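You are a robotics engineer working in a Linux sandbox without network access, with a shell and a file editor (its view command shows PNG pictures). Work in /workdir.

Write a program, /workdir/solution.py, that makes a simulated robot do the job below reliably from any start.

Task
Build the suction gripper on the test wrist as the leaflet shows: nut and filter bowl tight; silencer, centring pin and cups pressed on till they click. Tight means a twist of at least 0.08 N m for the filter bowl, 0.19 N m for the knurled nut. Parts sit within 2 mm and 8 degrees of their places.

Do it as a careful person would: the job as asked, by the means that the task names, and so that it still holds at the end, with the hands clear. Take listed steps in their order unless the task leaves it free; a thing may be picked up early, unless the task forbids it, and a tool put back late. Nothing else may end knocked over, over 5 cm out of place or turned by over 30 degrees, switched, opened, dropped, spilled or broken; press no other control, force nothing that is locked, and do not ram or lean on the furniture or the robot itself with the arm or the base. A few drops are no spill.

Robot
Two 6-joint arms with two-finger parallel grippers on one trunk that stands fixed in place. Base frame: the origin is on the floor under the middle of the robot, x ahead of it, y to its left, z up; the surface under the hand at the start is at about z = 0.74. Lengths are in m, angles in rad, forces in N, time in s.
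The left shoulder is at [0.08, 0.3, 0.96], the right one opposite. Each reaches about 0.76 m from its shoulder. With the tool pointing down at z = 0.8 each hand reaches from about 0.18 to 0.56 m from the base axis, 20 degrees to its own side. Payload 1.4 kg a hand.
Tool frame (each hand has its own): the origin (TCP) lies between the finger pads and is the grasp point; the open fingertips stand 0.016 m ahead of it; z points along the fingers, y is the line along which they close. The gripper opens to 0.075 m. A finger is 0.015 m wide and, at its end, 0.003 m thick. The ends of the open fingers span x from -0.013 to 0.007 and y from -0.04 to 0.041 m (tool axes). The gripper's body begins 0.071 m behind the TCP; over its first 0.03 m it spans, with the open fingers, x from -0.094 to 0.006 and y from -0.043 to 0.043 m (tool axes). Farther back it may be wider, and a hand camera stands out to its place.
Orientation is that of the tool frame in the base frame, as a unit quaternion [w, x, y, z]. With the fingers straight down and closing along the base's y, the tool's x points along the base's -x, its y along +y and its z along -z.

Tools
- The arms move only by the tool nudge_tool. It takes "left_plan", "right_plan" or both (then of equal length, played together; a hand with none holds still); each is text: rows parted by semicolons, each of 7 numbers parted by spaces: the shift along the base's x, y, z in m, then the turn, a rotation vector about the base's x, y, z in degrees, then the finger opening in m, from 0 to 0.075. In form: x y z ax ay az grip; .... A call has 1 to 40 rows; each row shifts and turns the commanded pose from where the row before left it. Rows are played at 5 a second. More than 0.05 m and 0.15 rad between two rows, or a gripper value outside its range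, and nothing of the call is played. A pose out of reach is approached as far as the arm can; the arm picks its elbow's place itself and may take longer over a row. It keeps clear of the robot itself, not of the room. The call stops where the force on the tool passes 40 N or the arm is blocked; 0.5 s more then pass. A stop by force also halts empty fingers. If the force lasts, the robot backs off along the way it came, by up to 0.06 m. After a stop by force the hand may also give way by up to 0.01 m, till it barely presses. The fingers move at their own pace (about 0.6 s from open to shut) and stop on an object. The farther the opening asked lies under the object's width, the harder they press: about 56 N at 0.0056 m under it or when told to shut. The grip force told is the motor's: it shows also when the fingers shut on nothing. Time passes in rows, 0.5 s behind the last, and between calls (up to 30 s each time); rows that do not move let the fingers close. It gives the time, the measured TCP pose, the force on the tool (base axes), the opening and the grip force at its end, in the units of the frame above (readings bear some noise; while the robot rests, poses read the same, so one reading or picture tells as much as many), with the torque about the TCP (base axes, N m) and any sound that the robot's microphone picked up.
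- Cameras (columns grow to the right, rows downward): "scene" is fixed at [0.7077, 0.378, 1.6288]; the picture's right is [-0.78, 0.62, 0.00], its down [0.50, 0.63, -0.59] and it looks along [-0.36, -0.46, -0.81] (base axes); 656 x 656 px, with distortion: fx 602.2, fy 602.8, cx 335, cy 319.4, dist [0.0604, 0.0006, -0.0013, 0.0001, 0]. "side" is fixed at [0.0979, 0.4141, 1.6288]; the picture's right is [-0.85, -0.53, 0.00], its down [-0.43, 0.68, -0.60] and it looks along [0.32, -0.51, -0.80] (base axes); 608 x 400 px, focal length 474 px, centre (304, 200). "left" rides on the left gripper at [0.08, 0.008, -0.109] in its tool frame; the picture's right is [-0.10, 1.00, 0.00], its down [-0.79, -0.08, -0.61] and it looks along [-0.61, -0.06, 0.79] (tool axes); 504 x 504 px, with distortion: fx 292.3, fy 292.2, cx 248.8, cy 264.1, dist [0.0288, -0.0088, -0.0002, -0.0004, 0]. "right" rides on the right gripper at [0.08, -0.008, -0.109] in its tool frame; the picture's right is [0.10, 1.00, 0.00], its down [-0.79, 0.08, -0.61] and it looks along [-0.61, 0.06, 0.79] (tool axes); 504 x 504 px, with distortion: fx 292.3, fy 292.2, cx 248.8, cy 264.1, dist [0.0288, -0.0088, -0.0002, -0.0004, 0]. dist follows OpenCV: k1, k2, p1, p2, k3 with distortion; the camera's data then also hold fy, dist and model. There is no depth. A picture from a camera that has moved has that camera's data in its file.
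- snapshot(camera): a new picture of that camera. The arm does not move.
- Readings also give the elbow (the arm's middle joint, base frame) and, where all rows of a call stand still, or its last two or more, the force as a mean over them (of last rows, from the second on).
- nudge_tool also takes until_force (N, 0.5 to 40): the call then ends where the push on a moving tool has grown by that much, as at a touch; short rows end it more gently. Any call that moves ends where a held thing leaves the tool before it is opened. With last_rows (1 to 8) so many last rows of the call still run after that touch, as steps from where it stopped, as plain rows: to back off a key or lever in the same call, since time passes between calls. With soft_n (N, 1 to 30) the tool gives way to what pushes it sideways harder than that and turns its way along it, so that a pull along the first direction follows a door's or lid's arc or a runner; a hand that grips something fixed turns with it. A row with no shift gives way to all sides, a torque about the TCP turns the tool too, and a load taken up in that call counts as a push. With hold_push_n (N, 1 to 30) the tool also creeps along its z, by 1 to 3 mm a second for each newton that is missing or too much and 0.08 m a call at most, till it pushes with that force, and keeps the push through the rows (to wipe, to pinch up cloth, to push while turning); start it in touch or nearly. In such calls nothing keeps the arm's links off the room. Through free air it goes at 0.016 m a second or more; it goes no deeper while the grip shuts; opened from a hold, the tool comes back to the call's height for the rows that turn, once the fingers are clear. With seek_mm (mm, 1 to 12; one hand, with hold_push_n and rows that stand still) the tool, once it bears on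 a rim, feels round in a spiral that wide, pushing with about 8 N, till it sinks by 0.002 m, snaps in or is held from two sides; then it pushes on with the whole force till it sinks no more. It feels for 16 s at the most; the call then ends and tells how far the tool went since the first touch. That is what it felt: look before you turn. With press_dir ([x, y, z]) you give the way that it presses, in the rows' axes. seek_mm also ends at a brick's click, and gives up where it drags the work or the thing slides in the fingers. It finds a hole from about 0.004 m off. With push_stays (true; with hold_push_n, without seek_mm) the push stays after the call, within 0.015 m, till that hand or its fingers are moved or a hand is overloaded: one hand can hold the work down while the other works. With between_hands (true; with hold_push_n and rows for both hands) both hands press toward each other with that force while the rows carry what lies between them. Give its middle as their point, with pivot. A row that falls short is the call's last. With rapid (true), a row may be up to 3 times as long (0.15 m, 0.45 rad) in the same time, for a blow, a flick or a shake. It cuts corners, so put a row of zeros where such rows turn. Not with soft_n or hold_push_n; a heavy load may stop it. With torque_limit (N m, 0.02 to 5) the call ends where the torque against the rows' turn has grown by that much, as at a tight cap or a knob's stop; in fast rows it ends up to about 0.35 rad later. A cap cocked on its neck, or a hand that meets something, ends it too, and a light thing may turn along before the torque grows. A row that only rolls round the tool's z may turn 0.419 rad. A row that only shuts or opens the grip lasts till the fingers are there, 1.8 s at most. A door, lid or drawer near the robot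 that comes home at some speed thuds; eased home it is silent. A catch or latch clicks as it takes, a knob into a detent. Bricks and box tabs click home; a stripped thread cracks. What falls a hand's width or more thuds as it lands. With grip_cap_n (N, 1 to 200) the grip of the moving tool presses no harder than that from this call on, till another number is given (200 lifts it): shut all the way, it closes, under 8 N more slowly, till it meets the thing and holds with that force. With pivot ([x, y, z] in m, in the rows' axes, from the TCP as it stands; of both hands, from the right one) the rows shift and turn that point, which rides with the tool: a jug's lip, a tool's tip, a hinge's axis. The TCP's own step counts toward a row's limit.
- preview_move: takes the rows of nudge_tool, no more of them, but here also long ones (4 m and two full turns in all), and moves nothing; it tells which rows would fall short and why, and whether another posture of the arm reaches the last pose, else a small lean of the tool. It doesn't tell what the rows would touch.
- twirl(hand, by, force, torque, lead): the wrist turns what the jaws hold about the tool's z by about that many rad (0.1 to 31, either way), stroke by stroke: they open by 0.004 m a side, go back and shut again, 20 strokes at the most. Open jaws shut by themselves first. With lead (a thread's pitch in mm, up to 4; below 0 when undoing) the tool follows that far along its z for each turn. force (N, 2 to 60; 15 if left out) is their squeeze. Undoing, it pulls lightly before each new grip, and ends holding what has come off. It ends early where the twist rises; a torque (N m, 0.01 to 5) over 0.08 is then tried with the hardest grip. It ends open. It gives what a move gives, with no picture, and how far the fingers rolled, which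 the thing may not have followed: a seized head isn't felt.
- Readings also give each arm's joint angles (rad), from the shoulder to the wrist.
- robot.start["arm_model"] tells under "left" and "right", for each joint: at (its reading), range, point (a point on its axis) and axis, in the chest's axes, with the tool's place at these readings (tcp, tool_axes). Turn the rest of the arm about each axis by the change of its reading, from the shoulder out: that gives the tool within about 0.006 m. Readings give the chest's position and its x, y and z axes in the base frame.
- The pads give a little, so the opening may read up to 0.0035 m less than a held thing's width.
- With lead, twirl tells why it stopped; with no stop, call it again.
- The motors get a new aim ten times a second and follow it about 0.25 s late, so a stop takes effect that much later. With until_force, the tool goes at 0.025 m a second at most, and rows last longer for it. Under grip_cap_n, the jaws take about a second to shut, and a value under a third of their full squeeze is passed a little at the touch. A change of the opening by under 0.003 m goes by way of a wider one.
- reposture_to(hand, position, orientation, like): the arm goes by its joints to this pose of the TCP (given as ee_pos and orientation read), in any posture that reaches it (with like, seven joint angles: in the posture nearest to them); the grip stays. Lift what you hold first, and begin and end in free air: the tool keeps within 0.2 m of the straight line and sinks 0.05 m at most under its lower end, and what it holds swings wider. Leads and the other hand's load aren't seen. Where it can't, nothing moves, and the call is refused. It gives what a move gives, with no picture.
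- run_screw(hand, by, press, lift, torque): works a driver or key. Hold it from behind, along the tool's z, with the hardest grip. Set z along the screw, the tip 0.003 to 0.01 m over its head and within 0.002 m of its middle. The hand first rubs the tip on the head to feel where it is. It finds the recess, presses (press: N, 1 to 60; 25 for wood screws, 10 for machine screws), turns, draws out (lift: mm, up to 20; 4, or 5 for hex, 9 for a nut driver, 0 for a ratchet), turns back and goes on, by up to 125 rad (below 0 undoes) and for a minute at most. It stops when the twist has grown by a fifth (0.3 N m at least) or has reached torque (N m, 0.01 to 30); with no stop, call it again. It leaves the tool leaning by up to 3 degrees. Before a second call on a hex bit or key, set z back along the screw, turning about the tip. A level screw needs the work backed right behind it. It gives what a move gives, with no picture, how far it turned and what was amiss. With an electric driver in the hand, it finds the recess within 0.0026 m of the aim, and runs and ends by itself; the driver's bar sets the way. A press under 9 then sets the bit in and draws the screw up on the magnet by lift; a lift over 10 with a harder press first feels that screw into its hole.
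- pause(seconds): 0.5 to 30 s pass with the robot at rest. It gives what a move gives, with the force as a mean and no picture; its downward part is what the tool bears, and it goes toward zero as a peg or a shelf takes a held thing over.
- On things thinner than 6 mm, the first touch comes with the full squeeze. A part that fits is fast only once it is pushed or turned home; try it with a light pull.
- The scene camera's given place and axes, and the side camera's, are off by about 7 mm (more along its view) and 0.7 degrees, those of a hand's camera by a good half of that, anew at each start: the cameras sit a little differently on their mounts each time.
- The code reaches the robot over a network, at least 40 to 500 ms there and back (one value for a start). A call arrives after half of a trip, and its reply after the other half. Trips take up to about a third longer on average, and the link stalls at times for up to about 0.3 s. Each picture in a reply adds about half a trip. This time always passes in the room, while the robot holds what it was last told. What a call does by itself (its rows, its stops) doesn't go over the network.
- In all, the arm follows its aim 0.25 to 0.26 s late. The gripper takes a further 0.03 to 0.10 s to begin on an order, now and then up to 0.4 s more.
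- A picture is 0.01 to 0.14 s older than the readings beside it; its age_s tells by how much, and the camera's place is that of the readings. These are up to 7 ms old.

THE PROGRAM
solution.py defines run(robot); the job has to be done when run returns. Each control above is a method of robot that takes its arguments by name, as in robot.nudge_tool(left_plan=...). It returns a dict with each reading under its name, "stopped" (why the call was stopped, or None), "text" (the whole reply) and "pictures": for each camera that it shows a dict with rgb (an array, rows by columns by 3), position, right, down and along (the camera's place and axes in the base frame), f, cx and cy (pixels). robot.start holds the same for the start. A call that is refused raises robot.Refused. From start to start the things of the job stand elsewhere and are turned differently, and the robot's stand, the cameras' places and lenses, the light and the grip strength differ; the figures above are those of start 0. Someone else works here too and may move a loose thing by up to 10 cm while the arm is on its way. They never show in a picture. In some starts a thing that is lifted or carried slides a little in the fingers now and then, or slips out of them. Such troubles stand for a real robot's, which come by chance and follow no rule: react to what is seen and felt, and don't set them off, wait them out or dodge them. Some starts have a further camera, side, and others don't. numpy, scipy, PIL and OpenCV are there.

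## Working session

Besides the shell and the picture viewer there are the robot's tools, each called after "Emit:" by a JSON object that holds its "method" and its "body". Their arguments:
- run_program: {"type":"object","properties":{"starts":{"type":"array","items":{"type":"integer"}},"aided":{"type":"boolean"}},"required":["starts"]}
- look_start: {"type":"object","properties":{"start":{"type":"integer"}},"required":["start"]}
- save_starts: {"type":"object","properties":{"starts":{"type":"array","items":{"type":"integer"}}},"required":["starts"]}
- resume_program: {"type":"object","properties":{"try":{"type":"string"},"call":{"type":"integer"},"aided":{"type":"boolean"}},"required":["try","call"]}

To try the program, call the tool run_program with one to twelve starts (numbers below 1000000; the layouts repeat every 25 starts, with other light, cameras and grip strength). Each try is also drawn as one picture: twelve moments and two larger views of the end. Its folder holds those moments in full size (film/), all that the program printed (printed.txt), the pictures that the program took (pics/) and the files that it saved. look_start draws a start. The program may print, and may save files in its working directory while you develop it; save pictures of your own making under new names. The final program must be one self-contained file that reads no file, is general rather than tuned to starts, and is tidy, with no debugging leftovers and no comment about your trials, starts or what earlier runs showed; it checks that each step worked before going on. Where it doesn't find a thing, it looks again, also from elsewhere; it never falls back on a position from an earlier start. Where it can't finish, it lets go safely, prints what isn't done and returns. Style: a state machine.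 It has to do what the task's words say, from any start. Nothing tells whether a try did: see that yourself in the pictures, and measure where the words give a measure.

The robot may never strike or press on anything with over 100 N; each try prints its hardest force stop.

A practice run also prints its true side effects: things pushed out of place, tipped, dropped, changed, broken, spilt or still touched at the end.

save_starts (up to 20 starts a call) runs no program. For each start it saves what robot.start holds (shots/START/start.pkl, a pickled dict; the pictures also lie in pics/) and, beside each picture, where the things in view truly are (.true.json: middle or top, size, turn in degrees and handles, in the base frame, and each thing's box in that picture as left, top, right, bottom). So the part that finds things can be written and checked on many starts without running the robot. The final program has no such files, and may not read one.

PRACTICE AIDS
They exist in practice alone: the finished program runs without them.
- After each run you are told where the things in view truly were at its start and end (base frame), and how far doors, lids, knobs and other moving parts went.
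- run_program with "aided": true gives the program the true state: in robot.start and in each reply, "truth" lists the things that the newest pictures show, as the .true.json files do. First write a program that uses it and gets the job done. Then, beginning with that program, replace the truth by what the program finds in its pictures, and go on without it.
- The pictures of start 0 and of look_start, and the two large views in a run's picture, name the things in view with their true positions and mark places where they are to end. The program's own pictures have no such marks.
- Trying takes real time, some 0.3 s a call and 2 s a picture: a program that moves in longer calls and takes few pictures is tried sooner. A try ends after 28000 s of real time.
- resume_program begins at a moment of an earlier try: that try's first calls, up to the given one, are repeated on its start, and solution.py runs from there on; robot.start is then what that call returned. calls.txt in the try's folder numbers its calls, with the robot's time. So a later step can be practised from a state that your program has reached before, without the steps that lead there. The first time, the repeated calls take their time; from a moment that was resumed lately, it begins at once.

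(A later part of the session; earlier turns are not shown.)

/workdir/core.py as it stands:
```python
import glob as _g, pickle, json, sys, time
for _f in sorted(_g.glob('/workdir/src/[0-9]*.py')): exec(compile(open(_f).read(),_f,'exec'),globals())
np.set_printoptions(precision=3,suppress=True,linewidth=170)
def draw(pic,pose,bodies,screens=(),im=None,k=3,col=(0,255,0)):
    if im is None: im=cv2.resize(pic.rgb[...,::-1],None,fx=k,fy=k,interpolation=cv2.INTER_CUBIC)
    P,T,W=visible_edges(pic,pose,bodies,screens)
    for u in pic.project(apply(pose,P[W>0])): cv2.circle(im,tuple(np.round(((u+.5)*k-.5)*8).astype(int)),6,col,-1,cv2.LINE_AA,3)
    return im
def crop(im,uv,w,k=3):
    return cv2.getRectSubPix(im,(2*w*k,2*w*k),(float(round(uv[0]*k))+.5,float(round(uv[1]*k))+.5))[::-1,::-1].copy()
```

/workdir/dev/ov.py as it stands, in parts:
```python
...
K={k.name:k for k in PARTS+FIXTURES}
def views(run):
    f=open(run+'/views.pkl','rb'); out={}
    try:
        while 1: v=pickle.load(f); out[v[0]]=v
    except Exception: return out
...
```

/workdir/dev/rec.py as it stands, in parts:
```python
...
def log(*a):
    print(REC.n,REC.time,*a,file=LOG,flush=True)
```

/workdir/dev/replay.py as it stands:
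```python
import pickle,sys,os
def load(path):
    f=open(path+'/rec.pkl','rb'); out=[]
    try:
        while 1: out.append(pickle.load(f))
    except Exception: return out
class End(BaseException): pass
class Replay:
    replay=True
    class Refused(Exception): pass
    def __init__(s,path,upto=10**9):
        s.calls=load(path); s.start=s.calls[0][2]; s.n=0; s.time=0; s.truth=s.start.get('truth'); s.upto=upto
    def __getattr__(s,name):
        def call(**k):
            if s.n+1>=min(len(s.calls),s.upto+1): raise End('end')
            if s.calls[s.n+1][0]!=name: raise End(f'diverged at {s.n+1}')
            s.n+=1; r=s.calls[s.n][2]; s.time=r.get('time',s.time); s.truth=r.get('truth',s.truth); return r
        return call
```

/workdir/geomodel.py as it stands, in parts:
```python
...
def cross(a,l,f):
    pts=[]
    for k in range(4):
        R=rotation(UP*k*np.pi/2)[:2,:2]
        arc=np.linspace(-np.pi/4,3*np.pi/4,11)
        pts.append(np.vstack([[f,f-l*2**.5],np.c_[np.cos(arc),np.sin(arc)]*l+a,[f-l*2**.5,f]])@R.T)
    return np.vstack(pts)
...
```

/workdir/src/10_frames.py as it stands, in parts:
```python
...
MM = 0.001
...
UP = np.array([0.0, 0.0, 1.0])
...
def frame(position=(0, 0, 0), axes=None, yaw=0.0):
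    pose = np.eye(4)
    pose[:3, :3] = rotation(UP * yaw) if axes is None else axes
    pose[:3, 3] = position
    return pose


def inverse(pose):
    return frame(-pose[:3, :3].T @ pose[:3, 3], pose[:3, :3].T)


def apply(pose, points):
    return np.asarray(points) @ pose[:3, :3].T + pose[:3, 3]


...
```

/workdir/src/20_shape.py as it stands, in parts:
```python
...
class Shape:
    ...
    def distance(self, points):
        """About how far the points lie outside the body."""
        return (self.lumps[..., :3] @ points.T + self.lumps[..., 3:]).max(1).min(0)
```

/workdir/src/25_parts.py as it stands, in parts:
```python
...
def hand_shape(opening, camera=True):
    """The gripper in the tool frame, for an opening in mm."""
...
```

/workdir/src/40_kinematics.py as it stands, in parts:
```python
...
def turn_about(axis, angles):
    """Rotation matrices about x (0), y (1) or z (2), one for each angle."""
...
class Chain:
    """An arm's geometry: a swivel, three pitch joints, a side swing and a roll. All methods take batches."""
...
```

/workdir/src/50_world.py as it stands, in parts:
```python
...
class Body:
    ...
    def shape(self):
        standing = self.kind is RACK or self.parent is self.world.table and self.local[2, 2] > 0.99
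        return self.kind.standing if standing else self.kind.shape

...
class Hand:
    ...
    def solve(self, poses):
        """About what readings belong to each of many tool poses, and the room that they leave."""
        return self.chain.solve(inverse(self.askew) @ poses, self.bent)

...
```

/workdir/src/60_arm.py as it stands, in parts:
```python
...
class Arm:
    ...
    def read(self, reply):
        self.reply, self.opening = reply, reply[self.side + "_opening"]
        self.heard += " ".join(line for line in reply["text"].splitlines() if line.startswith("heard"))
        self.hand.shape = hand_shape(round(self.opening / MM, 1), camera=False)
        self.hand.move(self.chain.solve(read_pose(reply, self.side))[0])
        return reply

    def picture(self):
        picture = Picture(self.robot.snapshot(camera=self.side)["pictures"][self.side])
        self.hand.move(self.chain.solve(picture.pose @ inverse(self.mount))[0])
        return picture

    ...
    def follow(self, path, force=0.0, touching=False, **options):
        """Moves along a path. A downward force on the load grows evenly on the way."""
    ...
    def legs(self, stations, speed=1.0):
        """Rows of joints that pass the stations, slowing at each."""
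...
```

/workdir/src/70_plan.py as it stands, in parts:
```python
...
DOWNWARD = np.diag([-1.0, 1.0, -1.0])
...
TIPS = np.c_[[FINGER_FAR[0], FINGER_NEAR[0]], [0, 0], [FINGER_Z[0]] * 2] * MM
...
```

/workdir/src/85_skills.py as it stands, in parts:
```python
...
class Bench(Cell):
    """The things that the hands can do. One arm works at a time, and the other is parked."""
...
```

```bash
cd /workdir && cat src/70_plan.py src/40_kinematics.py
```

```text
# ---------------------------------------------------------------- planning grasps and ways

DOWNWARD = np.diag([-1.0, 1.0, -1.0])
PAD = np.array([-1.0, 0.0, 10.0]) * MM
TIPS = np.c_[[FINGER_FAR[0], FINGER_NEAR[0]], [0, 0], [FINGER_Z[0]] * 2] * MM
OVERHANGS = np.array([(-0.095, 0, -0.07, 1), (0.107, 0, -0.1, 1)])
TIP_CLEARANCE = 1.5 * MM
FINGER_GAPS = ((7 * MM, 0.0), (4 * MM, 1.0))
RELEASE_GAP = 3 * MM
HOVER = 0.04
SIGHT = unit(np.array([-0.3, 0.0, 1.0]))
RELAY_COST, EASY, FAR_FROM_DONE = 0.3, 2.0, 12.0


def grasp_frame(yaw, tilt, height):
    """The tool in a part's frame. With the part upright, the lowest corner of the fingers is at height."""
    axes = rotation(UP * yaw) @ rotation((0, -tilt, 0)) @ DOWNWARD
    return frame(UP * (height - ((TIPS - PAD) @ axes.T)[:, 2].min()) - axes @ PAD, axes)


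class Obstacles:
    """What the hand and its load must keep clear of, as things stand now. Things not yet seen may be unseen high."""

    def __init__(self, world, wrist, without=(), unseen=0.0, further=()):
        self.table = world.table.pose[2, 3] + unseen
        self.bodies = [(body.shape, body.pose) for body in world.things()
                       if body not in without and not isinstance(body.parent, Hand)] + list(further)
        self.middles = np.array([apply(pose, shape.middle) for shape, pose in self.bodies]).reshape(-1, 3)
        self.sizes = np.array([shape.size for shape, _ in self.bodies])
        self.tops = [apply(pose, shape.corners)[:, 2].max() for shape, pose in self.bodies]
        self.wrist = wrist.pose[:3, 3] if wrist else None

    def room(self, points):
        """Distance of points from the neighbouring station."""
        if self.wrist is None:
            return 1.0
        _, y, z = (points - self.wrist).T
        return np.maximum(0.45 - y, z - 0.08).min()

    def gap(self, shape, pose, enough=0.02, floor=0.0):
        """Distance of the shape at this pose from the nearest obstacle. For fingertips the table is lower by floor."""
        corners = apply(pose, shape.corners)
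        lowest = corners[:, 2].min()
        gap = min(enough, (corners[:, 2] + floor * (shape.corners[:, 2] > -0.02)).min() - self.table, self.room(corners))
        back = inverse(pose)
        near = shape.distance(apply(back, self.middles)) - self.sizes if self.bodies else []
        for (other, place), top, distance in zip(self.bodies, self.tops, near):
            if distance < gap and lowest - top < gap:
                gap = min(gap, shape.distance(apply(back @ place, other.skin)).min(),
                          other.distance(apply(inverse(place), corners)).min())
        return gap


def way_gap(arm, obstacles, first, last, opening):
    """The least distance from obstacles along a straight joint move; it may be as near as at either end."""
    ends = arm.chain.pose(np.array([first, last]))
    count = int(np.linalg.norm(base_step(*ends) * (1, 1, 1, 0.13, 0.13, 0.13)) / 0.014) + 3
    path = np.linspace(first, last, count)
    gaps = np.minimum(arm.chain.trunk_gap(path) + 0.012, 0.03)
    for k, pose in enumerate(arm.hand.poses_at(path)):
        gaps[k] = obstacles.gap(hand_shape(round(opening / MM)), pose, gaps[k])
        if arm.load:
            gaps[k] = obstacles.gap(arm.load.kind.shape, pose @ arm.load.local, gaps[k])
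    return gaps


def find_way(arm, obstacles, goal, opening):
    """Joint stations that lead to the goal clear of everything, by as short a detour as will do."""
    def detours(joints):
        pose = arm.chain.pose(joints)
        inward = unit((arm.chain.root - pose[:3, 3]) * (1, 1, 0))
        found = [(0.0, joints)]
        for lift, pull in itertools.product((0.03, 0.06, 0.1, 0.14, 0.19, 0.24), (0, 0.025, 0.06, 0.12, 0.2)):
            station, room = arm.chain.solve(shifted(pose, UP * lift + inward * pull))
            if room > JOINT_ROOM:
                found.append((lift + 0.7 * pull, station))
        return found

    @functools.lru_cache(None)
    def shortfall(first, last):
        gaps = way_gap(arm, obstacles, np.array(first), np.array(last), opening)
        wanted = np.full(len(gaps), 0.022)
        ramp = 0.002 * np.arange(len(gaps)) - 0.002
        if first == here:
            wanted = np.minimum(wanted, gaps[0] + ramp)
        if last == there:
            wanted = np.minimum(wanted, gaps[-1] + ramp[::-1])
        return max(0.0, (wanted - gaps).max())

    here, there = tuple(arm.joints), tuple(goal)
    pairs = sorted(itertools.product(detours(arm.joints), detours(goal)), key=lambda pair: pair[0][0] + pair[1][0])
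    best = (np.inf, None)
    for (_, first), (_, second) in pairs:
        stations = list(dict.fromkeys([here, tuple(first), tuple(second), there]))
        legs = list(zip(stations, stations[1:]))
        worst = 0.0
        for leg in legs[:1] + legs[:0:-1]:
            if worst < best[0]:
                worst = max(worst, shortfall(*leg))
        if worst < best[0]:
            best = (worst, [np.array(station) for station in stations[1:]])
        if worst == 0:
            break
    return best


def reach_cost(arm, poses, rise):
    """What it costs the arm to take each tool pose and to rise from it; infinite where it can't."""
    poses = np.asarray(poses)
    joints, room = arm.hand.solve(poses)
    raised = poses.copy()
    raised[..., 2, 3] += rise
    room = np.minimum(room, arm.hand.solve(raised)[1])
    cost = 0.25 * joints[..., 5] ** 2 + 0.5 * (joints[..., 4] - np.pi / 2) ** 2 + 0.04 / np.maximum(room, 0.01)
    cost = cost + 3 * np.maximum(np.abs(joints[..., 0]) - 0.9, 0)
    over_table = (poses[..., 2, :] @ OVERHANGS.T).min(-1) > TABLE
    return np.where((room > JOINT_ROOM + 0.02) & over_table, cost, np.inf)


def best_view(arms, obstacles, point, distance, turn=0.0):
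    """The arm (rather the first) and tool pose for a look at the point, from about turn off the arm's own side."""
    choices = []
    for rank, arm in enumerate(arms):
        bearing = np.arctan2(*(point - arm.chain.root)[1::-1])
        turns, tilts = (grid.ravel() * DEG for grid in np.meshgrid(np.arange(-90, 91, 15), np.arange(-10, 41, 5)))
        poses = np.tile(np.eye(4), (len(turns), 1, 1))
        poses[:, :3, :3] = turn_about(2, bearing + turns) @ turn_about(1, -tilts) @ DOWNWARD
        poses[:, :3, 3] = point - poses[:, :3, :3] @ (arm.mount[:3, 3] + distance * SIGHT)
        costs = reach_cost(arm, poses, 0.0) + ((tilts - 0.25) / 0.3) ** 2 + 3 * (turns - turn) ** 2 + 0.5 * rank
        choices += [(cost, arm, pose) for cost, pose in zip(costs, poses) if cost < np.inf]
    for _, arm, pose in sorted(choices, key=lambda choice: choice[0]):
        if obstacles.gap(hand_shape(round(arm.opening / MM)), pose, 0.03) > 0.02:
            return arm, pose
    return None, None


@functools.lru_cache(None)
def standing_grasps(kind):
    """Candidate grasps of a standing part, as tool poses in its frame, and their costs."""
    yaws = np.arange(0, 2 * np.pi - 0.1, kind.square or 15 * DEG)
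    choices = list(itertools.product(yaws, range(-20, 51, 5), enumerate(kind.heights)))
    return (np.array([grasp_frame(yaw, tilt * DEG, height) for yaw, tilt, (_, height) in choices]),
            np.array([((tilt - 12) / 22) ** 2 + 0.8 * rank for _, tilt, (rank, _) in choices]))


def lying_grasps(kind, pose):
    """The same for a round part on its side: the fingers close level and end just over the table."""
    up, floor = pose[2, :3], apply(pose, kind.shape.corners)[:, 2].min()
    grasps, costs = [], []
    for side, tilt in itertools.product((-1, 1), np.arange(-45, 51, 5) * DEG):
        grasp = grasp_frame(np.arctan2(-side * up[1], -side * up[0]), tilt + side * lean_of(pose), kind.heights[0])
        lack = floor + TIP_CLEARANCE - apply(pose @ grasp, TIPS)[:, 2].min()
        grasps.append(shifted(grasp, max(lack, 0) * up * (1, 1, 0) / (up[:2] @ up[:2])))
        costs.append(((tilt - 5 * DEG) / (45 * DEG)) ** 2)
    return np.array(grasps), np.array(costs)


def grasps_of(kind, pose):
    return standing_grasps(kind) if stands(pose) else lying_grasps(kind, pose)


def alike(kind, pose):
    """The poses that look the same as this one."""
    return np.array([pose @ frame(yaw=yaw) for yaw in np.arange(0, 2 * np.pi - 0.1, kind.period or 15 * DEG)])


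def cramp(obstacles, kind, pose, gap, floor=0.012):
    """A cost for how near the hand, opened round a part, comes to other things; infinite if too near."""
    clear = obstacles.gap(hand_shape(round((kind.width + 2 * gap) / MM)), pose, 0.01, floor)
    return (0.01 - clear) * 150 if clear > 0.001 else np.inf


class Move:
    """One carry of a part: by which arm, with what grasp and opening, to what pose, and whether that is its seat."""

    def __init__(self, cost=np.inf, arm=None, grasp=None, opening=None, goal=None):
        self.cost, self.arm, self.grasp, self.opening, self.goal, self.home = cost, arm, grasp, opening, goal, False


class Carry:
    """Plans how to move one part, from the table or as a hand holds it."""

    def __init__(self, arms, obstacles, part):
        self.arms, self.obstacles, self.kind, self.start = arms, obstacles, part.kind, part.pose
        self.holder = next((arm for arm in arms if arm.load is part), None)
        if self.holder:
            self.grasps = inverse(part.local)[None]
            self.costs = [np.array([0.0 if arm is self.holder else np.inf]) for arm in arms]
        else:
            self.grasps, costs = grasps_of(part.kind, part.pose)
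            self.costs = [costs + reach_cost(arm, part.pose @ self.grasps, HOVER) for arm in arms]
        self.taking = functools.lru_cache(None)(self.taking)

    def taking(self, index):
        """What it costs to get the fingers round the part with a grasp, and their opening."""
        if self.holder:
            return 0.0, None
        return min((cramp(self.obstacles, self.kind, self.start @ self.grasps[index], gap) + extra,
                    min(self.kind.width + 2 * gap, WIDE_OPEN)) for gap, extra in FINGER_GAPS)

    def least(self):
        """The cost of the cheapest grasp."""
        costs, best = np.min(self.costs, axis=0), np.inf
        for g in np.argsort(costs):
            if costs[g] < best:
                best = min(best, costs[g] + self.taking(g)[0])
        return best

    def to(self, goals, rise, extras=0.0, limit=np.inf):
        """The cheapest move to one of the goals, each of which costs extras more."""
        totals = np.full((len(self.arms), len(self.grasps), len(goals)), np.inf)
        for arm, costs, total in zip(self.arms, self.costs, totals):
            able = costs < limit
            if able.any():
                total[able] = costs[able, None] + extras + reach_cost(arm, goals @ self.grasps[able, None], rise)
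        best, checks = Move(limit), 0
        for index in np.argsort(totals, axis=None):
            a, g, k = np.unravel_index(index, totals.shape)
            if totals[a, g, k] >= best.cost or checks > 250:
                break
            cost = totals[a, g, k] + self.taking(g)[0]
            if cost < best.cost:
                cost, checks = cost + cramp(self.obstacles, self.kind, goals[k] @ self.grasps[g], RELEASE_GAP), checks + 1
            if cost < best.cost:
                best = Move(cost, self.arms[a], self.grasps[g], self.taking(g)[1], goals[k])
        return best

    def stops(self, rest):
        """Poses on the table with room for the part, and a cost for how crowded each is."""
        obstacles, round_ = self.obstacles, stands(rest) and not self.kind.period
        x, y = np.meshgrid(np.arange(-0.21, 0.03, 0.02), np.arange(-0.32, 0.33, 0.02))
        spots = np.c_[x.ravel(), y.ravel(), 0 * x.ravel()] + np.r_[obstacles.wrist[:2], obstacles.table]
        clear = np.min([shape.distance(apply(inverse(pose), spots + UP * 0.005)) for shape, pose in obstacles.bodies], 0)
        clear = np.minimum(clear, np.hypot(x, y).ravel() - 0.09)
        clear -= self.kind.shape.radius if stands(rest) else 2 * self.kind.shape.size
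        free = clear > min(0.012, np.sort(clear)[-3])
        yaws = [0.0] if round_ else np.arange(0, (self.kind.period or 2 * np.pi) - 0.1, 15 * DEG)
        return (np.array([frame(spot, yaw=yaw) @ rest for spot in spots[free] for yaw in yaws]),
                np.repeat(25 * np.maximum(0.045 - clear[free], 0), len(yaws)))

    def ranked_stops(self, rest, goals, rise):
        """The best places to set the part down, with the cost of the move from there to one of the goals."""
        grasps, costs = grasps_of(self.kind, rest)
        stops, crowding = self.stops(rest)
        onward = np.full(len(stops), FAR_FROM_DONE)
        for arm in self.arms:
            placing = costs[:, None] + reach_cost(arm, goals @ grasps[:, None], rise)
            for g, k in enumerate(placing.argmin(1)):
                if placing[g, k] < onward.max():
                    cost = placing[g, k] + cramp(self.obstacles, self.kind, goals[k] @ grasps[g], RELEASE_GAP)
                    onward = np.minimum(onward, cost + reach_cost(arm, stops @ grasps[g], HOVER))
        extras = onward + crowding + RELAY_COST
        keep = np.argsort(extras)[:500]
        if stands(rest):
            turns = alike(self.kind, np.eye(4))[::1 if self.kind.period else 2]
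        else:
            level = np.arctan2(*rest[1, 1::-1]) - np.arctan2(*self.grasps[0, 1::-1, 1])
            turns = np.array([frame(yaw=level), frame(yaw=level + np.pi)])
        return (stops[keep, None] @ turns).reshape(-1, 4, 4), np.repeat(extras[keep], len(turns))

    def best(self, goals, rise, may_seat):
        """The next move toward one of the goals: straight there, to a stop on the table, or for want of that to one
        where the part lies on its side."""
        move = self.to(goals, rise) if may_seat else Move()
        move.home = True
        for rest in self.kind.rests:
            if move.cost > EASY:
                stops, extras = self.ranked_stops(rest, goals, rise)
                relay = self.to(stops, HOVER, extras, move.cost)
                move, goals, rise = relay if relay.arm else move, stops[::5], HOVER
            if move.arm:
                break
        return move
# ---------------------------------------------------------------- kinematics

REAL_JOINTS = [0, 1, 3, 4, 5, 6]
MIDDLE = np.array([0, 0, 0, 0, np.pi / 2, 0])
TOOL_DOWN = np.array([0, 0.46, 1.64, 1.04, np.pi / 2, 0])
JOINT_ROOM = 0.07
HAND_BALLS = np.array([(77, 0, -127, 30), (-40, 0, -40, 80)]) * MM
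TRUNK_CORNER, POST_RADIUS = np.array([0.104, 0.125, -0.104]), 0.064


def turn_about(axis, angles):
    """Rotation matrices about x (0), y (1) or z (2), one for each angle."""
    matrix = np.zeros(np.shape(angles) + (3, 3))
    a, b = (axis + 1) % 3, (axis + 2) % 3
    matrix[..., axis, axis] = 1
    matrix[..., a, a] = matrix[..., b, b] = np.cos(angles)
    matrix[..., b, a] = np.sin(angles)
    matrix[..., a, b] = -matrix[..., b, a]
    return matrix


class Chain:
    """An arm's geometry: a swivel, three pitch joints, a side swing and a roll. All methods take batches."""

    def __init__(self, start, side):
        model = start["arm_model"][side]
        chest = frame(start["chest position"], np.array(start["chest axes"], float).T)
        mirror = np.sign(-model["axis"][0][2]) ** np.array([1, 0, 0, 0, 1, 1])
        at = (np.array(model["at"])[REAL_JOINTS] - MIDDLE) * mirror + MIDDLE
        points = apply(chest, np.array(model["point"])[REAL_JOINTS])
        axes = unit(np.array(model["axis"])[REAL_JOINTS] @ chest[:3, :3].T)
        tool = chest @ frame(model["tcp"], np.array(model["tool_axes"]).T)
        self.limits = np.sort((np.array(model["range"])[REAL_JOINTS].T - MIDDLE) * mirror + MIDDLE, axis=0).T
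        self.root = np.r_[points[0, :2], points[1, 2]]
        self.offset = np.linalg.norm(points[1] - self.root)
        wrist = points[4] + axes[4] * ((points[5] - points[4]) @ axes[4])
        links = np.diff(np.vstack([points[1:4], wrist]), axis=0)
        self.lengths = np.linalg.norm(links, axis=1)
        level = links @ turn_about(2, -at[0])
        self.bends = wrap(np.arctan2(level[:, 0], level[:, 2]) - np.cumsum(at[1:4])) * (1, 1, 0)
        self.wrist = apply(inverse(tool), wrist) * (1, 0, 1)

    def forward(self, joints):
        """Tool pose, and a point on and the direction of each joint's axis."""
        swivel = turn_about(2, -joints[..., 0])
        pitches = np.cumsum(joints[..., 1:4], -1) + self.bends
        points = [np.broadcast_to(self.root, swivel[..., 0].shape), self.root + self.offset * swivel[..., 0]]
        for k, length in enumerate(self.lengths):
            pitch = pitches[..., k, None]
            points.append(points[-1] + length * (np.sin(pitch) * swivel[..., 0] + np.cos(pitch) * UP))
        pitched = swivel @ turn_about(1, pitches[..., 2])
        axes = pitched @ turn_about(0, np.pi / 2 - joints[..., 4]) @ turn_about(2, -joints[..., 5])
        pose = np.zeros(axes.shape[:-2] + (4, 4))
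        pose[..., :3, :3], pose[..., :3, 3], pose[..., 3, 3] = axes, points[-1] - axes @ self.wrist, 1
        directions = [-swivel[..., 2]] + [swivel[..., 1]] * 3 + [-pitched[..., 0], -axes[..., 2]]
        return pose, np.stack(points + points[-1:], -2), np.stack(directions, -2)

    def pose(self, joints):
        return self.forward(joints)[0]

    def rates(self, joints, point=None):
        """Shift of the point (the TCP if none) and turn of the tool for each joint, in base axes: (6, 6)."""
        pose, points, directions = self.forward(joints)
        return np.c_[np.cross(directions, (pose[:3, 3] if point is None else point) - points), directions].T

    def trunk_gap(self, joints):
        """How far the hand stays from the trunk's slab and from the posts that the arms stand on."""
        pose = self.pose(joints)
        balls = HAND_BALLS[:, :3] @ np.swapaxes(pose[..., :3, :3], -1, -2) + pose[..., None, :3, 3]
        balls[..., 1] = np.abs(balls[..., 1])
        balls -= np.abs(self.root)
        beyond = balls - TRUNK_CORNER
        slab = np.linalg.norm(np.maximum(beyond, 0), axis=-1) + np.minimum(beyond.max(-1), 0)
        return (np.minimum(slab, np.hypot(balls[..., 0], balls[..., 1]) - POST_RADIUS) - HAND_BALLS[:, 3]).min(-1)

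    def room(self, joints):
        """What is left (rad, or its like) before a joint's limit or the trunk stops the arm."""
        room = np.minimum(joints - self.limits[:, 0], self.limits[:, 1] - joints).min(-1)
        return np.minimum(room, JOINT_ROOM + 5 * self.trunk_gap(joints))

    def solve(self, pose, offsets=0.0):
        """Joints, less offsets, for a tool pose, and the room that they leave, also to a straight elbow."""
        axes = pose[..., :3, :3]
        wrist = pose[..., :3, 3] + axes @ self.wrist - self.root
        swivel = -np.arctan2(wrist[..., 1], wrist[..., 0])
        axes = turn_about(2, swivel) @ axes
        swing = np.arccos(np.clip(-axes[..., 1, 2], -1, 1))
        pitch = np.arctan2(axes[..., 0, 2], axes[..., 2, 2]) % (2 * np.pi)
        roll = np.arctan2(-(rest := np.swapaxes(turn_about(1, pitch) @ turn_about(0, np.pi / 2 - swing), -1, -2)
                            @ axes)[..., 1, 0], rest[..., 0, 0])
        upper, lower, last = self.lengths
        out = np.hypot(wrist[..., 0], wrist[..., 1]) - self.offset - last * np.sin(pitch)
        up = wrist[..., 2] - last * np.cos(pitch)
        stretch = (out ** 2 + up ** 2 - upper ** 2 - lower ** 2) / (2 * upper * lower)
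        bend = np.arccos(np.clip(stretch, -1, 1))
        shoulder = np.arctan2(out, up) - np.arctan2(lower * np.sin(bend), upper + lower * np.cos(bend))
        sums = np.stack([shoulder, shoulder + bend, pitch], -1) - self.bends
        joints = np.concatenate([swivel[..., None], np.diff(sums, prepend=0), np.stack([swing, roll], -1)], -1)
        joints = joints - offsets
        return joints, np.minimum(self.room(joints), 0.5 * (bend - 0.3) - np.maximum(stretch - 1, 0))
```

```bash
cd /workdir && export OMP_NUM_THREADS=1 OPENBLAS_NUM_THREADS=1 && python - <<'E'
exec(open('dev/replay.py').read())
import glob
seen=set()
for r in sorted(glob.glob('runs/021_*')):
    C=load(r)
    for n,c in enumerate(C):
        s=c[2].get('stopped') if isinstance(c[2],dict) else None
        if s: print(r[-7:],n,s)
C=load('runs/021_start39'); print(C[855][1]); print(C[855][2]['text'])
E
python dev/ov.py 021s39:578,583 ov 252 1.5
```

```text
start39 384 stopped in row 14 (left hand): the torque grew by the amount asked; the commanded pose is now the measured one
start39 855 stopped in row 4 (right hand): the torque grew by the amount asked; the commanded pose is now the measured one
start46 316 stopped in row 40 (right hand): the torque grew by the amount asked; the commanded pose is now the measured one
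start46 341 stopped in row 4 (right hand): the torque grew by the amount asked; the commanded pose is now the measured one
start46 425 stopped in row 11 (right hand): the force on the tool passed its limit at 42 N (the readings are from after the stop); the commanded pose is now the measured one
{'right_plan': '0.0000748 0.0033321 0.0087716 0.0751993 -1.4724196 -2.4511053 0.0000000; -0.0003983 -0.0000190 -0.0006927 0.0217047 0.1529845 -3.4063224 0.0000000; -0.0005199 0.0000062 -0.0007935 0.0329336 0.1821908 -4.3282327 0.0000000; -0.0006420 0.0000449 -0.0008713 0.0432407 0.2071572 -5.2119653 0.0000000; -0.0007533 0.0001012 -0.0009218 0.0527562 0.2273685 -6.0426996 0.0000000; -0.0008417 0.0001768 -0.0009429 0.0616530 0.2426091 -6.8063125 0.0000000; -0.0008953 0.0002709 -0.0009352 0.0700408 0.2529505 -7.4895320 0.0000000; -0.0009048 0.0003792 -0.0009015 0.0778501 0.2586872 -8.0801594 0.0000000; -0.0004326 0.0002472 -0.0004234 0.0423847 0.1301191 -4.2836895 0.0000000; -0.0004326 0.0002472 -0.0004234 0.0423847 0.1301191 -4.2836895 0.0000000; -0.0003883 0.0003033 -0.0003886 0.0451434 0.1290225 -4.4710547 0.0000000; -0.0003883 0.0003033 -0.0003886 0.0451434 0.1290225 -4.4710547 0.0000000; -0.0003224 0.0003528 -0.0003496 0.0469119 0.1262497 -4.5986560 0.0000000; -0.0003224 0.0003528 -0.0003496 0.0469119 0.1262497 -4.5986560 0.0000000; -0.0002401 0.0003908 -0.0003094 0.0474528 0.1219602 -4.6640958 0.0000000; -0.0002401 0.0003908 -0.0003094 0.0474528 0.1219602 -4.6640958 0.0000000; -0.0002579 0.0003493 -0.0063053 -0.7870410 1.2995943 -4.6677059 0.0000000; -0.0002579 0.0003493 -0.0063053 -0.7870410 1.2995943 -4.6677059 0.0000000; -0.0001107 0.0003841 -0.0002381 -0.1701081 -0.0188065 -4.6031758 0.0000000; -0.0001107 0.0003841 -0.0002381 -0.1701081 -0.0188065 -4.6031758 0.0000000; -0.0000559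 0.0003509 -0.0002059 -0.1652918 -0.0252204 -4.4792632 0.0000000; -0.0000559 0.0003509 -0.0002059 -0.1652918 -0.0252204 -4.4792632 0.0000000; -0.0000085 0.0003042 -0.0001797 -0.1586146 -0.0301615 -4.2951887 0.0000000; -0.0000085 0.0003042 -0.0001797 -0.1586146 -0.0301615 -4.2951887 0.0000000; 0.0000561 0.0004970 -0.0003193 -0.3004183 -0.0669009 -8.1084961 0.0000000; 0.0001040 0.0003781 -0.0002913 -0.2804286 -0.0699618 -7.5215228 0.0000000; 0.0001267 0.0002616 -0.0002733 -0.2575679 -0.0694486 -6.8399579 0.0000000; 0.0001270 0.0001558 -0.0002631 -0.2321868 -0.0654660 -6.0759083 0.0000000; 0.0001099 0.0000669 -0.0002577 -0.2046743 -0.0582673 -5.2428001 0.0000000; 0.0000813 -0.0000016 -0.0002545 -0.1754386 -0.0482204 -4.3550967 0.0000000; 0.0000477 -0.0000487 -0.0002511 -0.1448869 -0.0357622 -3.4280444 0.0000000; 0.0000148 -0.0000751 -0.0002456 -0.1134142 -0.0213571 -2.4774409 0.0000000; 0.0000000 0.0000000 0.0000000 0.0000000 0.0000000 0.0000000 0.0000000', 'torque_limit': 0.25}
time: 1759.5
left_ee_pos: [0.3384, 0.3998, 0.9781]
left_orientation: [0.198, -0.17, 0.965, 0.033]
left_force: [0.9, -0.2, 0.2]
left_wrist_torque: [0.0, 0.0, -0.04]
left_opening: 0.0297
left_finger_force: 0.0
left_joint angles: [-0.346, -0.117, 0.0, 1.951, 0.902, 1.567, 0.003]
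left_elbow: [0.0502, 0.2959, 1.2237]
right_ee_pos: [0.4926, -0.0572, 0.8942]
right_orientation: [-0.141, 0.759, -0.61, -0.18]
right_force: [-9.5, -4.1, -4.2]
right_wrist_torque: [0.11, -0.05, -0.04]
right_opening: 0.0238
right_finger_force: 56.1
right_joint angles: [0.443, 0.911, 0.0, 0.843, 1.283, 1.119, -1.319]
right_elbow: [0.2647, -0.2013, 1.1227]
right joints allow a turn about the tool's z of: [0.524, -0.524]
chest position: [0.0, 0.0, 0.9601]
chest axes: [[1.0, 0.0, 0.0], [0.0, 1.0, 0.0], [0.0, 0.0, 1.0]]
stopped in row 4 (right hand): the torque grew by the amount asked; the commanded pose is now the measured one
```

View /workdir/v/a.png

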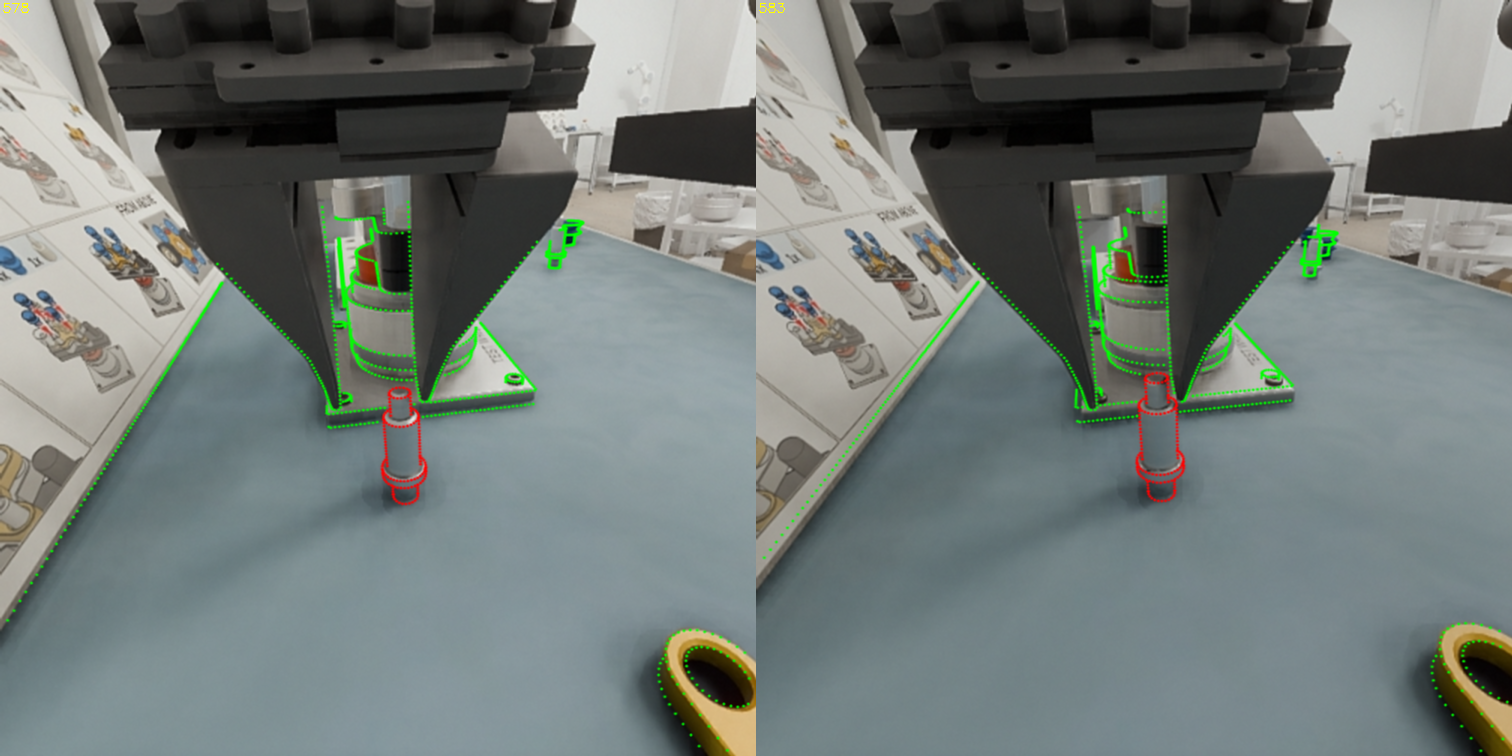

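```bash
cd /workdir && export OMP_NUM_THREADS=1 OPENBLAS_NUM_THREADS=1 && cat src/20_shape.py | sed -n '1,118p' | grep -n -A14 -E "def (done|distance|lump)" | head -70; python - <<'E'
exec(open('/workdir/dev/ov.py').read().split("if __name__")[0])
run='runs/021_start39'; C=load(run); V=views(run)
for n in (578,583,598,603):
    _,side,op,cam,hand,things=V[n]; H=hand_shape(round(op/MM))
    r=C[n-1][2]; R=hand[:3,:3]; F=R.T@r[side+'_force']; T=R.T@r[side+'_wrist_torque']
    print(n,'tcp',hand[:3,3].round(4),'F',F.round(1),'T',T.round(2),'nearest pt on line',(np.cross(F,T)/(F@F)*1000).round())
    for nm,p,me in things:
        P=apply(inverse(hand)@p,K[nm].shape.skin); d=H.distance(P)
        if d.min()<.02: print('   ',nm,(d.min()*1000).round(1),(P[d.argmin()]*1000).round())
E
```

```text
49:    def lump(self, points):
50-        planes = ConvexHull(points).equations
51-        planes = planes[np.unique(planes.round(3) + 0.0, axis=0, return_index=True)[1]]
52-        self.lumps.append(np.resize(planes * (1, 1, 1, MM), (FACES, 4)))
53-        self.corners.append(np.asarray(points) * MM)
54-        return self
55-
56-    def prism(self, polygon, low, high):
57-        return self.lump(np.vstack([at_height(polygon, low), at_height(polygon, high)]))
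58-
59-    def turned(self, profile, at=(0, 0), weight=1.0):
60-        """A body of revolution from (radius, height[, weight of its ring]) corners, bottom up."""
61-        for corner in profile:
62-            if corner[2:] != (0,):
63-                self.ring(corner[0], corner[1], at, weight * (corner[2:] or (1,))[0])
--
73:    def done(self):
74-        self.edges = np.vstack(self.edges) if self.edges else np.zeros((0, 7))
75-        self.walls = np.array(self.walls).reshape(-1, 6)
76-        self.lumps = np.array(self.lumps)
77-        self.pieces, self.corners = self.corners, np.vstack(self.corners)
78-        self.middle = (self.corners.min(0) + self.corners.max(0)) / 2
79-        self.size = np.linalg.norm(self.corners - self.middle, axis=1).max()
80-        self.height = self.corners[:, 2].max()
81-        self.radius = np.linalg.norm(self.corners[:, :2], axis=1).max()
82-        sides = [self.walls[::3, [0, 1, 3]] + self.walls[::3, 2:3] * (x, y, 0) for x, y in circle(1, count=6)]
83-        self.skin = np.vstack([self.edges[::3, :3]] + sides)
84-        return self
85-
86-    def outline_from(self, eye):
87-        """Edge points, their tangents and weights, with the round walls' contours as seen from eye."""
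--
115:    def distance(self, points):
116-        """About how far the points lie outside the body."""
117-        return (self.lumps[..., :3] @ points.T + self.lumps[..., 3:]).max(1).min(0)
118-
578 tcp [0.521 0.055 0.798] F [-0.1  2.5 -4.4] T [ 0.15 -0.14 -0.08] nearest pt on line [-32. -26. -13.]
    filter bowl 13.5 [-62. -24. -41.]
    ejector body 16.1 [-46. -29. -12.]
    cup stem 3.0 [  3. -10.  15.]
583 tcp [0.52  0.052 0.789] F [ -4.    3.1 -22. ] T [ 0.61 -1.35  0.04] nearest pt on line [-58. -26.   7.]
    filter bowl 12.5 [-65. -23. -47.]
    ejector body 13.7 [-47. -28. -19.]
    cup stem 1.0 [  8. -12.  13.]
598 tcp [0.524 0.053 0.792] F [-1.2  2.6 -3.9] T [ 0.16 -0.16 -0.07] nearest pt on line [-35. -30.  -9.]
    filter bowl 15.6 [-65. -30. -42.]
    ejector body 15.4 [-47. -35. -15.]
    cup stem 6.0 [ 6.  7. 19.]
603 tcp [0.531 0.054 0.786] F [ -3.3   4.6 -13.5] T [ 0.52 -1.    0.07] nearest pt on line [-61. -31.   4.]
    filter bowl 17.8 [-70. -36. -46.]
    ejector body 17.1 [-51. -35. -19.]
    cup stem 1.1 [  5. -12.  17.]
```

```bash
cd /workdir && export OMP_NUM_THREADS=1 OPENBLAS_NUM_THREADS=1 && python - <<'E'
exec(open('/workdir/dev/ov.py').read().split("if __name__")[0])
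import re
for run in ('46','39','5','26'):
    run='runs/021_start'+run; V=views(run); C=load(run); last=None
    for l in open(run+'/log.txt'):
        if '* coup push' in l:
            n=int(l.split()[0])
            if last and n-last<9: last=n; continue
            last=n
            _,side,op,cam,hand,things=V[n]; w=[p for nm,p,m in things if nm=='test wrist'][0]; c=[p for nm,p,m in things if m][0]
            r=C[n-1][2]
            print(run[-2:],n,'foot %.1f'%((c[2,3]-w[2,3])*1000),'stud top in tool',(apply(inverse(hand)@w,UP*.1452)*1000).round(1),'tip z over wrist top %.1f'%((apply(hand,TIPS)[:,2].min()-w[2,3])*1000-55),'psi %.0f'%np.degrees(np.arccos(-hand[2,2])))
E
cat xlib.py | head -60; cat build.py
```

```text
46 67 foot 58.1 stud top in tool [-25.7   0.4 -61. ] tip z over wrist top 7.0 psi 19
46 94 foot 57.7 stud top in tool [-25.2   0.6 -61.1] tip z over wrist top 7.1 psi 19
46 155 foot 56.9 stud top in tool [-29.3   0.1 -61. ] tip z over wrist top 5.8 psi 20
39 92 foot 58.8 stud top in tool [-26.3  -0.1 -61.9] tip z over wrist top 6.0 psi 20
39 122 foot 58.9 stud top in tool [-26.3   0.3 -61.8] tip z over wrist top 6.1 psi 20
39 170 foot 57.1 stud top in tool [-27.8  -0.  -62. ] tip z over wrist top 5.4 psi 20
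t5 86 foot 58.3 stud top in tool [-25.8   0.1 -61.6] tip z over wrist top 6.4 psi 19
t5 116 foot 58.2 stud top in tool [-25.8   0.  -61.5] tip z over wrist top 6.5 psi 19
t5 164 foot 58.3 stud top in tool [-26.9   0.1 -61.7] tip z over wrist top 5.9 psi 19
t5 192 foot 57.9 stud top in tool [-26.8  -0.1 -61.7] tip z over wrist top 6.0 psi 19
t5 236 foot 58.4 stud top in tool [-25.9   0.2 -61.7] tip z over wrist top 6.3 psi 19
t5 264 foot 58.1 stud top in tool [-26.   -0.1 -61.7] tip z over wrist top 6.3 psi 19
t5 312 foot 59.2 stud top in tool [-24.7  -0.1 -61.7] tip z over wrist top 6.7 psi 20
t5 336 foot 58.8 stud top in tool [-24.9  -0.6 -61.7] tip z over wrist top 6.6 psi 19
t5 386 foot 58.6 stud top in tool [-26.3   0.3 -61.7] tip z over wrist top 6.1 psi 19
t5 424 foot 58.3 stud top in tool [-25.9  -0.  -61.8] tip z over wrist top 6.3 psi 19
t5 473 foot 58.3 stud top in tool [-26.    0.6 -61.7] tip z over wrist top 6.2 psi 20
26 143 foot 58.3 stud top in tool [-27.1  -0.8 -61.5] tip z over wrist top 6.0 psi 20
26 171 foot 58.0 stud top in tool [-26.9  -0.4 -61.5] tip z over wrist top 6.1 psi 20
26 219 foot 58.2 stud top in tool [-27.2  -0.5 -61.5] tip z over wrist top 5.9 psi 20
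26 247 foot 58.3 stud top in tool [-26.1  -0.2 -61.6] tip z over wrist top 6.3 psi 20
26 297 foot 58.5 stud top in tool [-26.5  -0.3 -61.2] tip z over wrist top 6.5 psi 20
26 323 foot 58.6 stud top in tool [-25.9  -0.4 -61.3] tip z over wrist top 6.7 psi 20
26 370 foot 58.4 stud top in tool [-28.   -0.4 -61.2] tip z over wrist top 6.0 psi 19
26 397 foot 58.4 stud top in tool [-27.9  -0.7 -61.2] tip z over wrist top 6.1 psi 19
26 445 foot 58.3 stud top in tool [-28.   -0.1 -61.2] tip z over wrist top 6.0 psi 19
26 472 foot 58.2 stud top in tool [-27.9  -0.2 -61.3] tip z over wrist top 6.1 psi 19
26 520 foot 58.6 stud top in tool [-27.4   0.1 -61.2] tip z over wrist top 6.2 psi 20
import numpy as np, cv2, pickle, time
from scipy.spatial.transform import Rotation as Rot
def qR(q): return Rot.from_quat([q[1],q[2],q[3],q[0]]).as_matrix()
DOWN=np.diag([-1.,1.,-1.])
def Rz(a): return Rot.from_euler('z',a,degrees=True).as_matrix()
def Ry(a): return Rot.from_euler('y',a,degrees=True).as_matrix()
def Rx(a): return Rot.from_euler('x',a,degrees=True).as_matrix()
class Arm:
    def __init__(s,robot,h):
        s.r=robot;s.h=h;s.last=robot.start
        s.p=np.array(s.last[h+'_ee_pos']);s.R=qR(s.last[h+'_orientation']);s.g=0.075
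    def rows(s,p,R,step=0.04,astep=0.14):
        d=np.array(p)-s.p; rv=Rot.from_matrix(R@s.R.T).as_rotvec()
        n=max(1,int(np.ceil(max(np.linalg.norm(d)/step,np.linalg.norm(rv)/astep))))
        return [np.r_[d/n,np.degrees(rv)/n,s.g]]*n
    def play(s,rows,**k):
        txt='; '.join(' '.join('%.6f'%v for v in r) for r in rows)
        s.last=s.r.nudge_tool(**{s.h+'_plan':txt},**k)
        for r in rows:
            s.p=s.p+r[:3]; s.R=Rot.from_rotvec(np.radians(r[3:6])).as_matrix()@s.R
        return s.last
    def go(s,p,R=None,g=None,step=0.04,still=0,**k):
        if g is not None: s.g=g
        rows=s.rows(p,s.R if R is None else R,step)+[np.r_[np.zeros(6),s.g]]*still
        return s.play(rows,**k)
    def pos(s): return np.array(s.last[s.h+'_ee_pos'])
    def rot(s): return qR(s.last[s.h+'_orientation'])
    def show(s,tag=''):
        l=s.last;h=s.h
        print(tag,'t',l['time'],'pos',l[h+'_ee_pos'],'err',np.round((s.pos()-s.p)*1000,1),'rerr',np.round(Rot.from_matrix(s.rot()@s.R.T).as_rotvec(degrees=True),1),'F',l[h+'_force'],'T',l[h+'_wrist_torque'],'op',l[h+'_opening'],l[h+'_finger_force'],'stop',l['stopped'],list(l.get('pictures',{})))
class Kin:
    def __init__(s,start,h):
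        m=start['arm_model'][h]; idx=[0,1,3,4,5,6]
        c=np.array(start['chest position']); A=np.array(start['chest axes']).T
        s.at=np.array(m['at'])[idx]; s.lim=np.array(m['range'])[idx]
        s.pt=np.array(m['point'])[idx]@A.T+c; ax=np.array(m['axis'])[idx]@A.T; s.ax=ax/np.linalg.norm(ax,axis=1,keepdims=True)
        s.tcp=A@np.array(m['tcp'])+c; s.R0=Rot.from_matrix(A@np.array(m['tool_axes']).T).as_matrix()
    def fk(s,q):
        R=np.eye(3);t=np.zeros(3);P=[];W=[]
        for i in range(6):
            P.append(R@s.pt[i]+t);W.append(R@s.ax[i])
            r=cv2.Rodrigues(s.ax[i]*(q[i]-s.at[i]))[0]
            t=t+R@(s.pt[i]-r@s.pt[i]);R=R@r
        p=R@s.tcp+t;P=np.array(P);W=np.array(W)
        J=np.r_[np.cross(W,p-P).T,W.T]
        return p,R@s.R0,J,P
    def ik(s,p,R,q=None,margin=0.0):
        q=s.at.copy() if q is None else np.array(q,float)
        for it in range(80):
            a,b,J,_=s.fk(q); e=np.r_[p-a,cv2.Rodrigues(R@b.T)[0].ravel()*0.2]
            if np.linalg.norm(e)<1e-5: break
            J=J*np.array([1,1,1,.2,.2,.2])[:,None]
            dq=J.T@np.linalg.solve(J@J.T+1e-4*np.eye(6)*min(1,np.linalg.norm(e)*20+0.01),e)
            dq*=min(1,0.4/np.abs(dq).max())
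            q=np.clip(q+dq,s.lim[:,0]+margin,s.lim[:,1]-margin)
        return q,np.linalg.norm(e)
import glob,sys
files=sorted(glob.glob('/workdir/src/[0-9]*.py'))
if len(sys.argv)>1 and sys.argv[1]=='final': src='\n'.join(open(f).read() for f in files)
else: src='\n'.join(open(f).read() for f in files+sys.argv[1:]+['/workdir/dev/rec.py'])
open('/workdir/solution.py','w').write(src)
```

```bash
cd /workdir
cat > dev/hv.py <<'E'
def run(robot):
    b=Bench(robot); L,R=b.arms; b.unseen=0.0
    def go(arm,p,Rm,g=None):
        j,room=arm.hand.solve(frame(np.array(p),Rm)); log(arm.side,room,j.round(2))
        arm.follow(arm.legs([j]),grips=g)
    go(L,(0.40,0.10,1.02),DOWNWARD,0.026)
    go(R,(0.36,-0.13,1.0),turn_about(2,np.radians(85))@turn_about(1,np.radians(-40))@DOWNWARD,0.075)
    out=[]
    def shot():
        for a,o in((R,L),):
            p=a.picture(); out.append((p.rgb,p.focal,p.centre,p.dist,a.camera.pose,o.hand.pose,o.opening))
    shot()
    for yaw in (45,90,-45,-90):
        go(L,(0.40,0.12,1.02),turn_about(2,np.radians(yaw))@DOWNWARD); shot()
    go(L,(0.40,0.08,1.08),turn_about(2,np.radians(-80))@turn_about(1,np.radians(-70))@DOWNWARD,0.056); shot()
    import pickle; pickle.dump(out,open('hv.pkl','wb'))
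E
cat dev/rec.py; export OMP_NUM_THREADS=1 OPENBLAS_NUM_THREADS=1; python - <<'E'
exec(open('/workdir/core.py').read())
import pickle
s=pickle.load(open('shots/0/start.pkl','rb')); L,R=Chain(s,'left'),Chain(s,'right')
for c,p,m in ((L,(0.40,0.10,1.02),DOWNWARD),(R,(0.36,-0.13,1.0),turn_about(2,np.radians(85))@turn_about(1,np.radians(-40))@DOWNWARD),(L,(0.40,0.08,1.08),turn_about(2,np.radians(-80))@turn_about(1,np.radians(-70))@DOWNWARD))+tuple((L,(.4,.12,1.02),turn_about(2,np.radians(y))@DOWNWARD) for y in (45,90,-45,-90)):
    P=frame(np.array(p),m); print(c.solve(P), apply(P,np.array([.08,0,-.109])).round(3), apply(P,np.array([-.094,0,-.07])).round(3))
E
```

```text
import pickle as _pk, time as _tm
np.set_printoptions(precision=2,suppress=True,linewidth=200)
class Recorder:
    def __init__(s,robot):
        s._r=robot; s.start=robot.start; s.Refused=robot.Refused; s.n=0; s.time=robot.start['time']; s.truth=robot.start.get('truth')
        s._f=open('rec.pkl','wb'); _pk.dump(('start',{},robot.start),s._f)
    def __getattr__(s,name):
        def call(**k):
            r=getattr(s._r,name)(**k); s.n+=1; s.time=r.get('time',s.time); s.truth=r.get('truth',s.truth)
            _pk.dump((name,k,r),s._f); s._f.flush(); return r
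        return call
_run=run
def run(robot):
    global REC,LOG
    REC=robot if type(robot).__name__=='Replay' else Recorder(robot); LOG=open('log.txt','w'); t=_tm.process_time()
    try: _run(REC)
    except Exception:
        import traceback; traceback.print_exc(file=LOG); print('CRASH',traceback.format_exc()[-200:])
    finally: print('calls',REC.n,'sim',REC.time,'cpu',round(_tm.process_time()-t)); LOG.close()
def log(*a):
    print(REC.n,REC.time,*a,file=LOG,flush=True)
(array([0.48 , 0.798, 0.535, 1.809, 1.571, 0.48 ]), np.float64(-0.27269426392332097)) [0.32  0.1   1.129] [0.494 0.1   1.09 ]
(array([-0.319,  0.052,  1.75 ,  1.019,  2.202,  1.059]), np.float64(0.5168509983123184)) [ 0.349 -0.261  1.032] [ 0.362 -0.103  1.114]
(array([ 0.251, -0.007,  1.806,  0.495,  0.543, -0.647]), np.float64(0.5085842258303314)) [0.377 0.208 1.042] [0.394 0.113 1.192]
(array([0.381, 0.557, 0.948, 1.637, 1.571, 1.167]), np.float64(-0.10140482867947842)) [0.343 0.063 1.129] [0.466 0.186 1.09 ]
(array([0.38 , 0.39 , 1.197, 1.555, 1.571, 1.951]), np.float64(-0.01911386501535617)) [0.4   0.04  1.129] [0.4   0.214 1.09 ]
(array([ 0.517,  0.738,  0.643,  1.76 ,  1.571, -0.268]), np.float64(-0.224282084545101)) [0.343 0.177 1.129] [0.466 0.054 1.09 ]
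(array([ 0.582,  0.599,  0.88 ,  1.663,  1.571, -0.988]), np.float64(-0.1266465471214362)) [0.4   0.2   1.129] [0.4   0.026 1.09 ]
```

```bash
cd /workdir && export OMP_NUM_THREADS=1 OPENBLAS_NUM_THREADS=1; python - <<'E'
import re
s=open('dev/hv.py').read()
s=s.replace("go(L,(0.40,0.10,1.02),DOWNWARD,0.026)","T=turn_about(1,np.radians(-30))@DOWNWARD; go(L,(0.42,0.10,0.96),T,0.026)")
s=s.replace("(0.36,-0.13,1.0)","(0.36,-0.10,0.99)")
s=s.replace("for yaw in (45,90,-45,-90):","for roll in (0.7,1.5,0,-0.7,-1.5):").replace("go(L,(0.40,0.12,1.02),turn_about(2,np.radians(yaw))@DOWNWARD)","go(L,(0.42,0.12,0.96),T@turn_about(2,roll))")
s=s.replace("go(L,(0.40,0.08,1.08),turn_about(2,np.radians(-80))@turn_about(1,np.radians(-70))@DOWNWARD,0.056); shot()","go(L,(0.42,0.12,0.96),T); go(L,(0.38,0.05,1.04),turn_about(2,np.radians(-80))@turn_about(1,np.radians(-70))@DOWNWARD,0.056); shot()")
open('dev/hv.py','w').write(s)
exec(open('/workdir/core.py').read())
import pickle
s=pickle.load(open('shots/0/start.pkl','rb')); L,R=Chain(s,'left'),Chain(s,'right')
T=turn_about(1,np.radians(-30))@DOWNWARD
for c,p,m in ((L,(0.42,0.10,.96),T),(R,(0.36,-0.10,.99),turn_about(2,np.radians(85))@turn_about(1,np.radians(-40))@DOWNWARD),(L,(0.38,0.05,1.04),turn_about(2,np.radians(-80))@turn_about(1,np.radians(-70))@DOWNWARD))+tuple((L,(.42,.12,.96),T@turn_about(2,y)) for y in (.7,1.5,-.7,-1.5)):
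    P=frame(np.array(p),m); print(c.solve(P)[1].round(2), apply(P,np.array([.08,0,-.109])).round(3), apply(P,np.array([-.094,0,-.07])).round(3))
E
python build.py dev/hv.py
```

```text
0.55 [0.296 0.1   1.014] [0.466 0.1   1.068]
0.61 [ 0.349 -0.231  1.022] [ 0.362 -0.073  1.104]
0.59 [0.357 0.178 1.002] [0.374 0.083 1.152]
0.56 [0.313 0.172 1.024] [0.447 0.059 1.057]
0.61 [0.361 0.2   1.052] [0.391 0.026 1.024]
0.63 [0.313 0.068 1.024] [0.447 0.181 1.057]
0.16 [0.361 0.04  1.052] [0.391 0.214 1.024]
```

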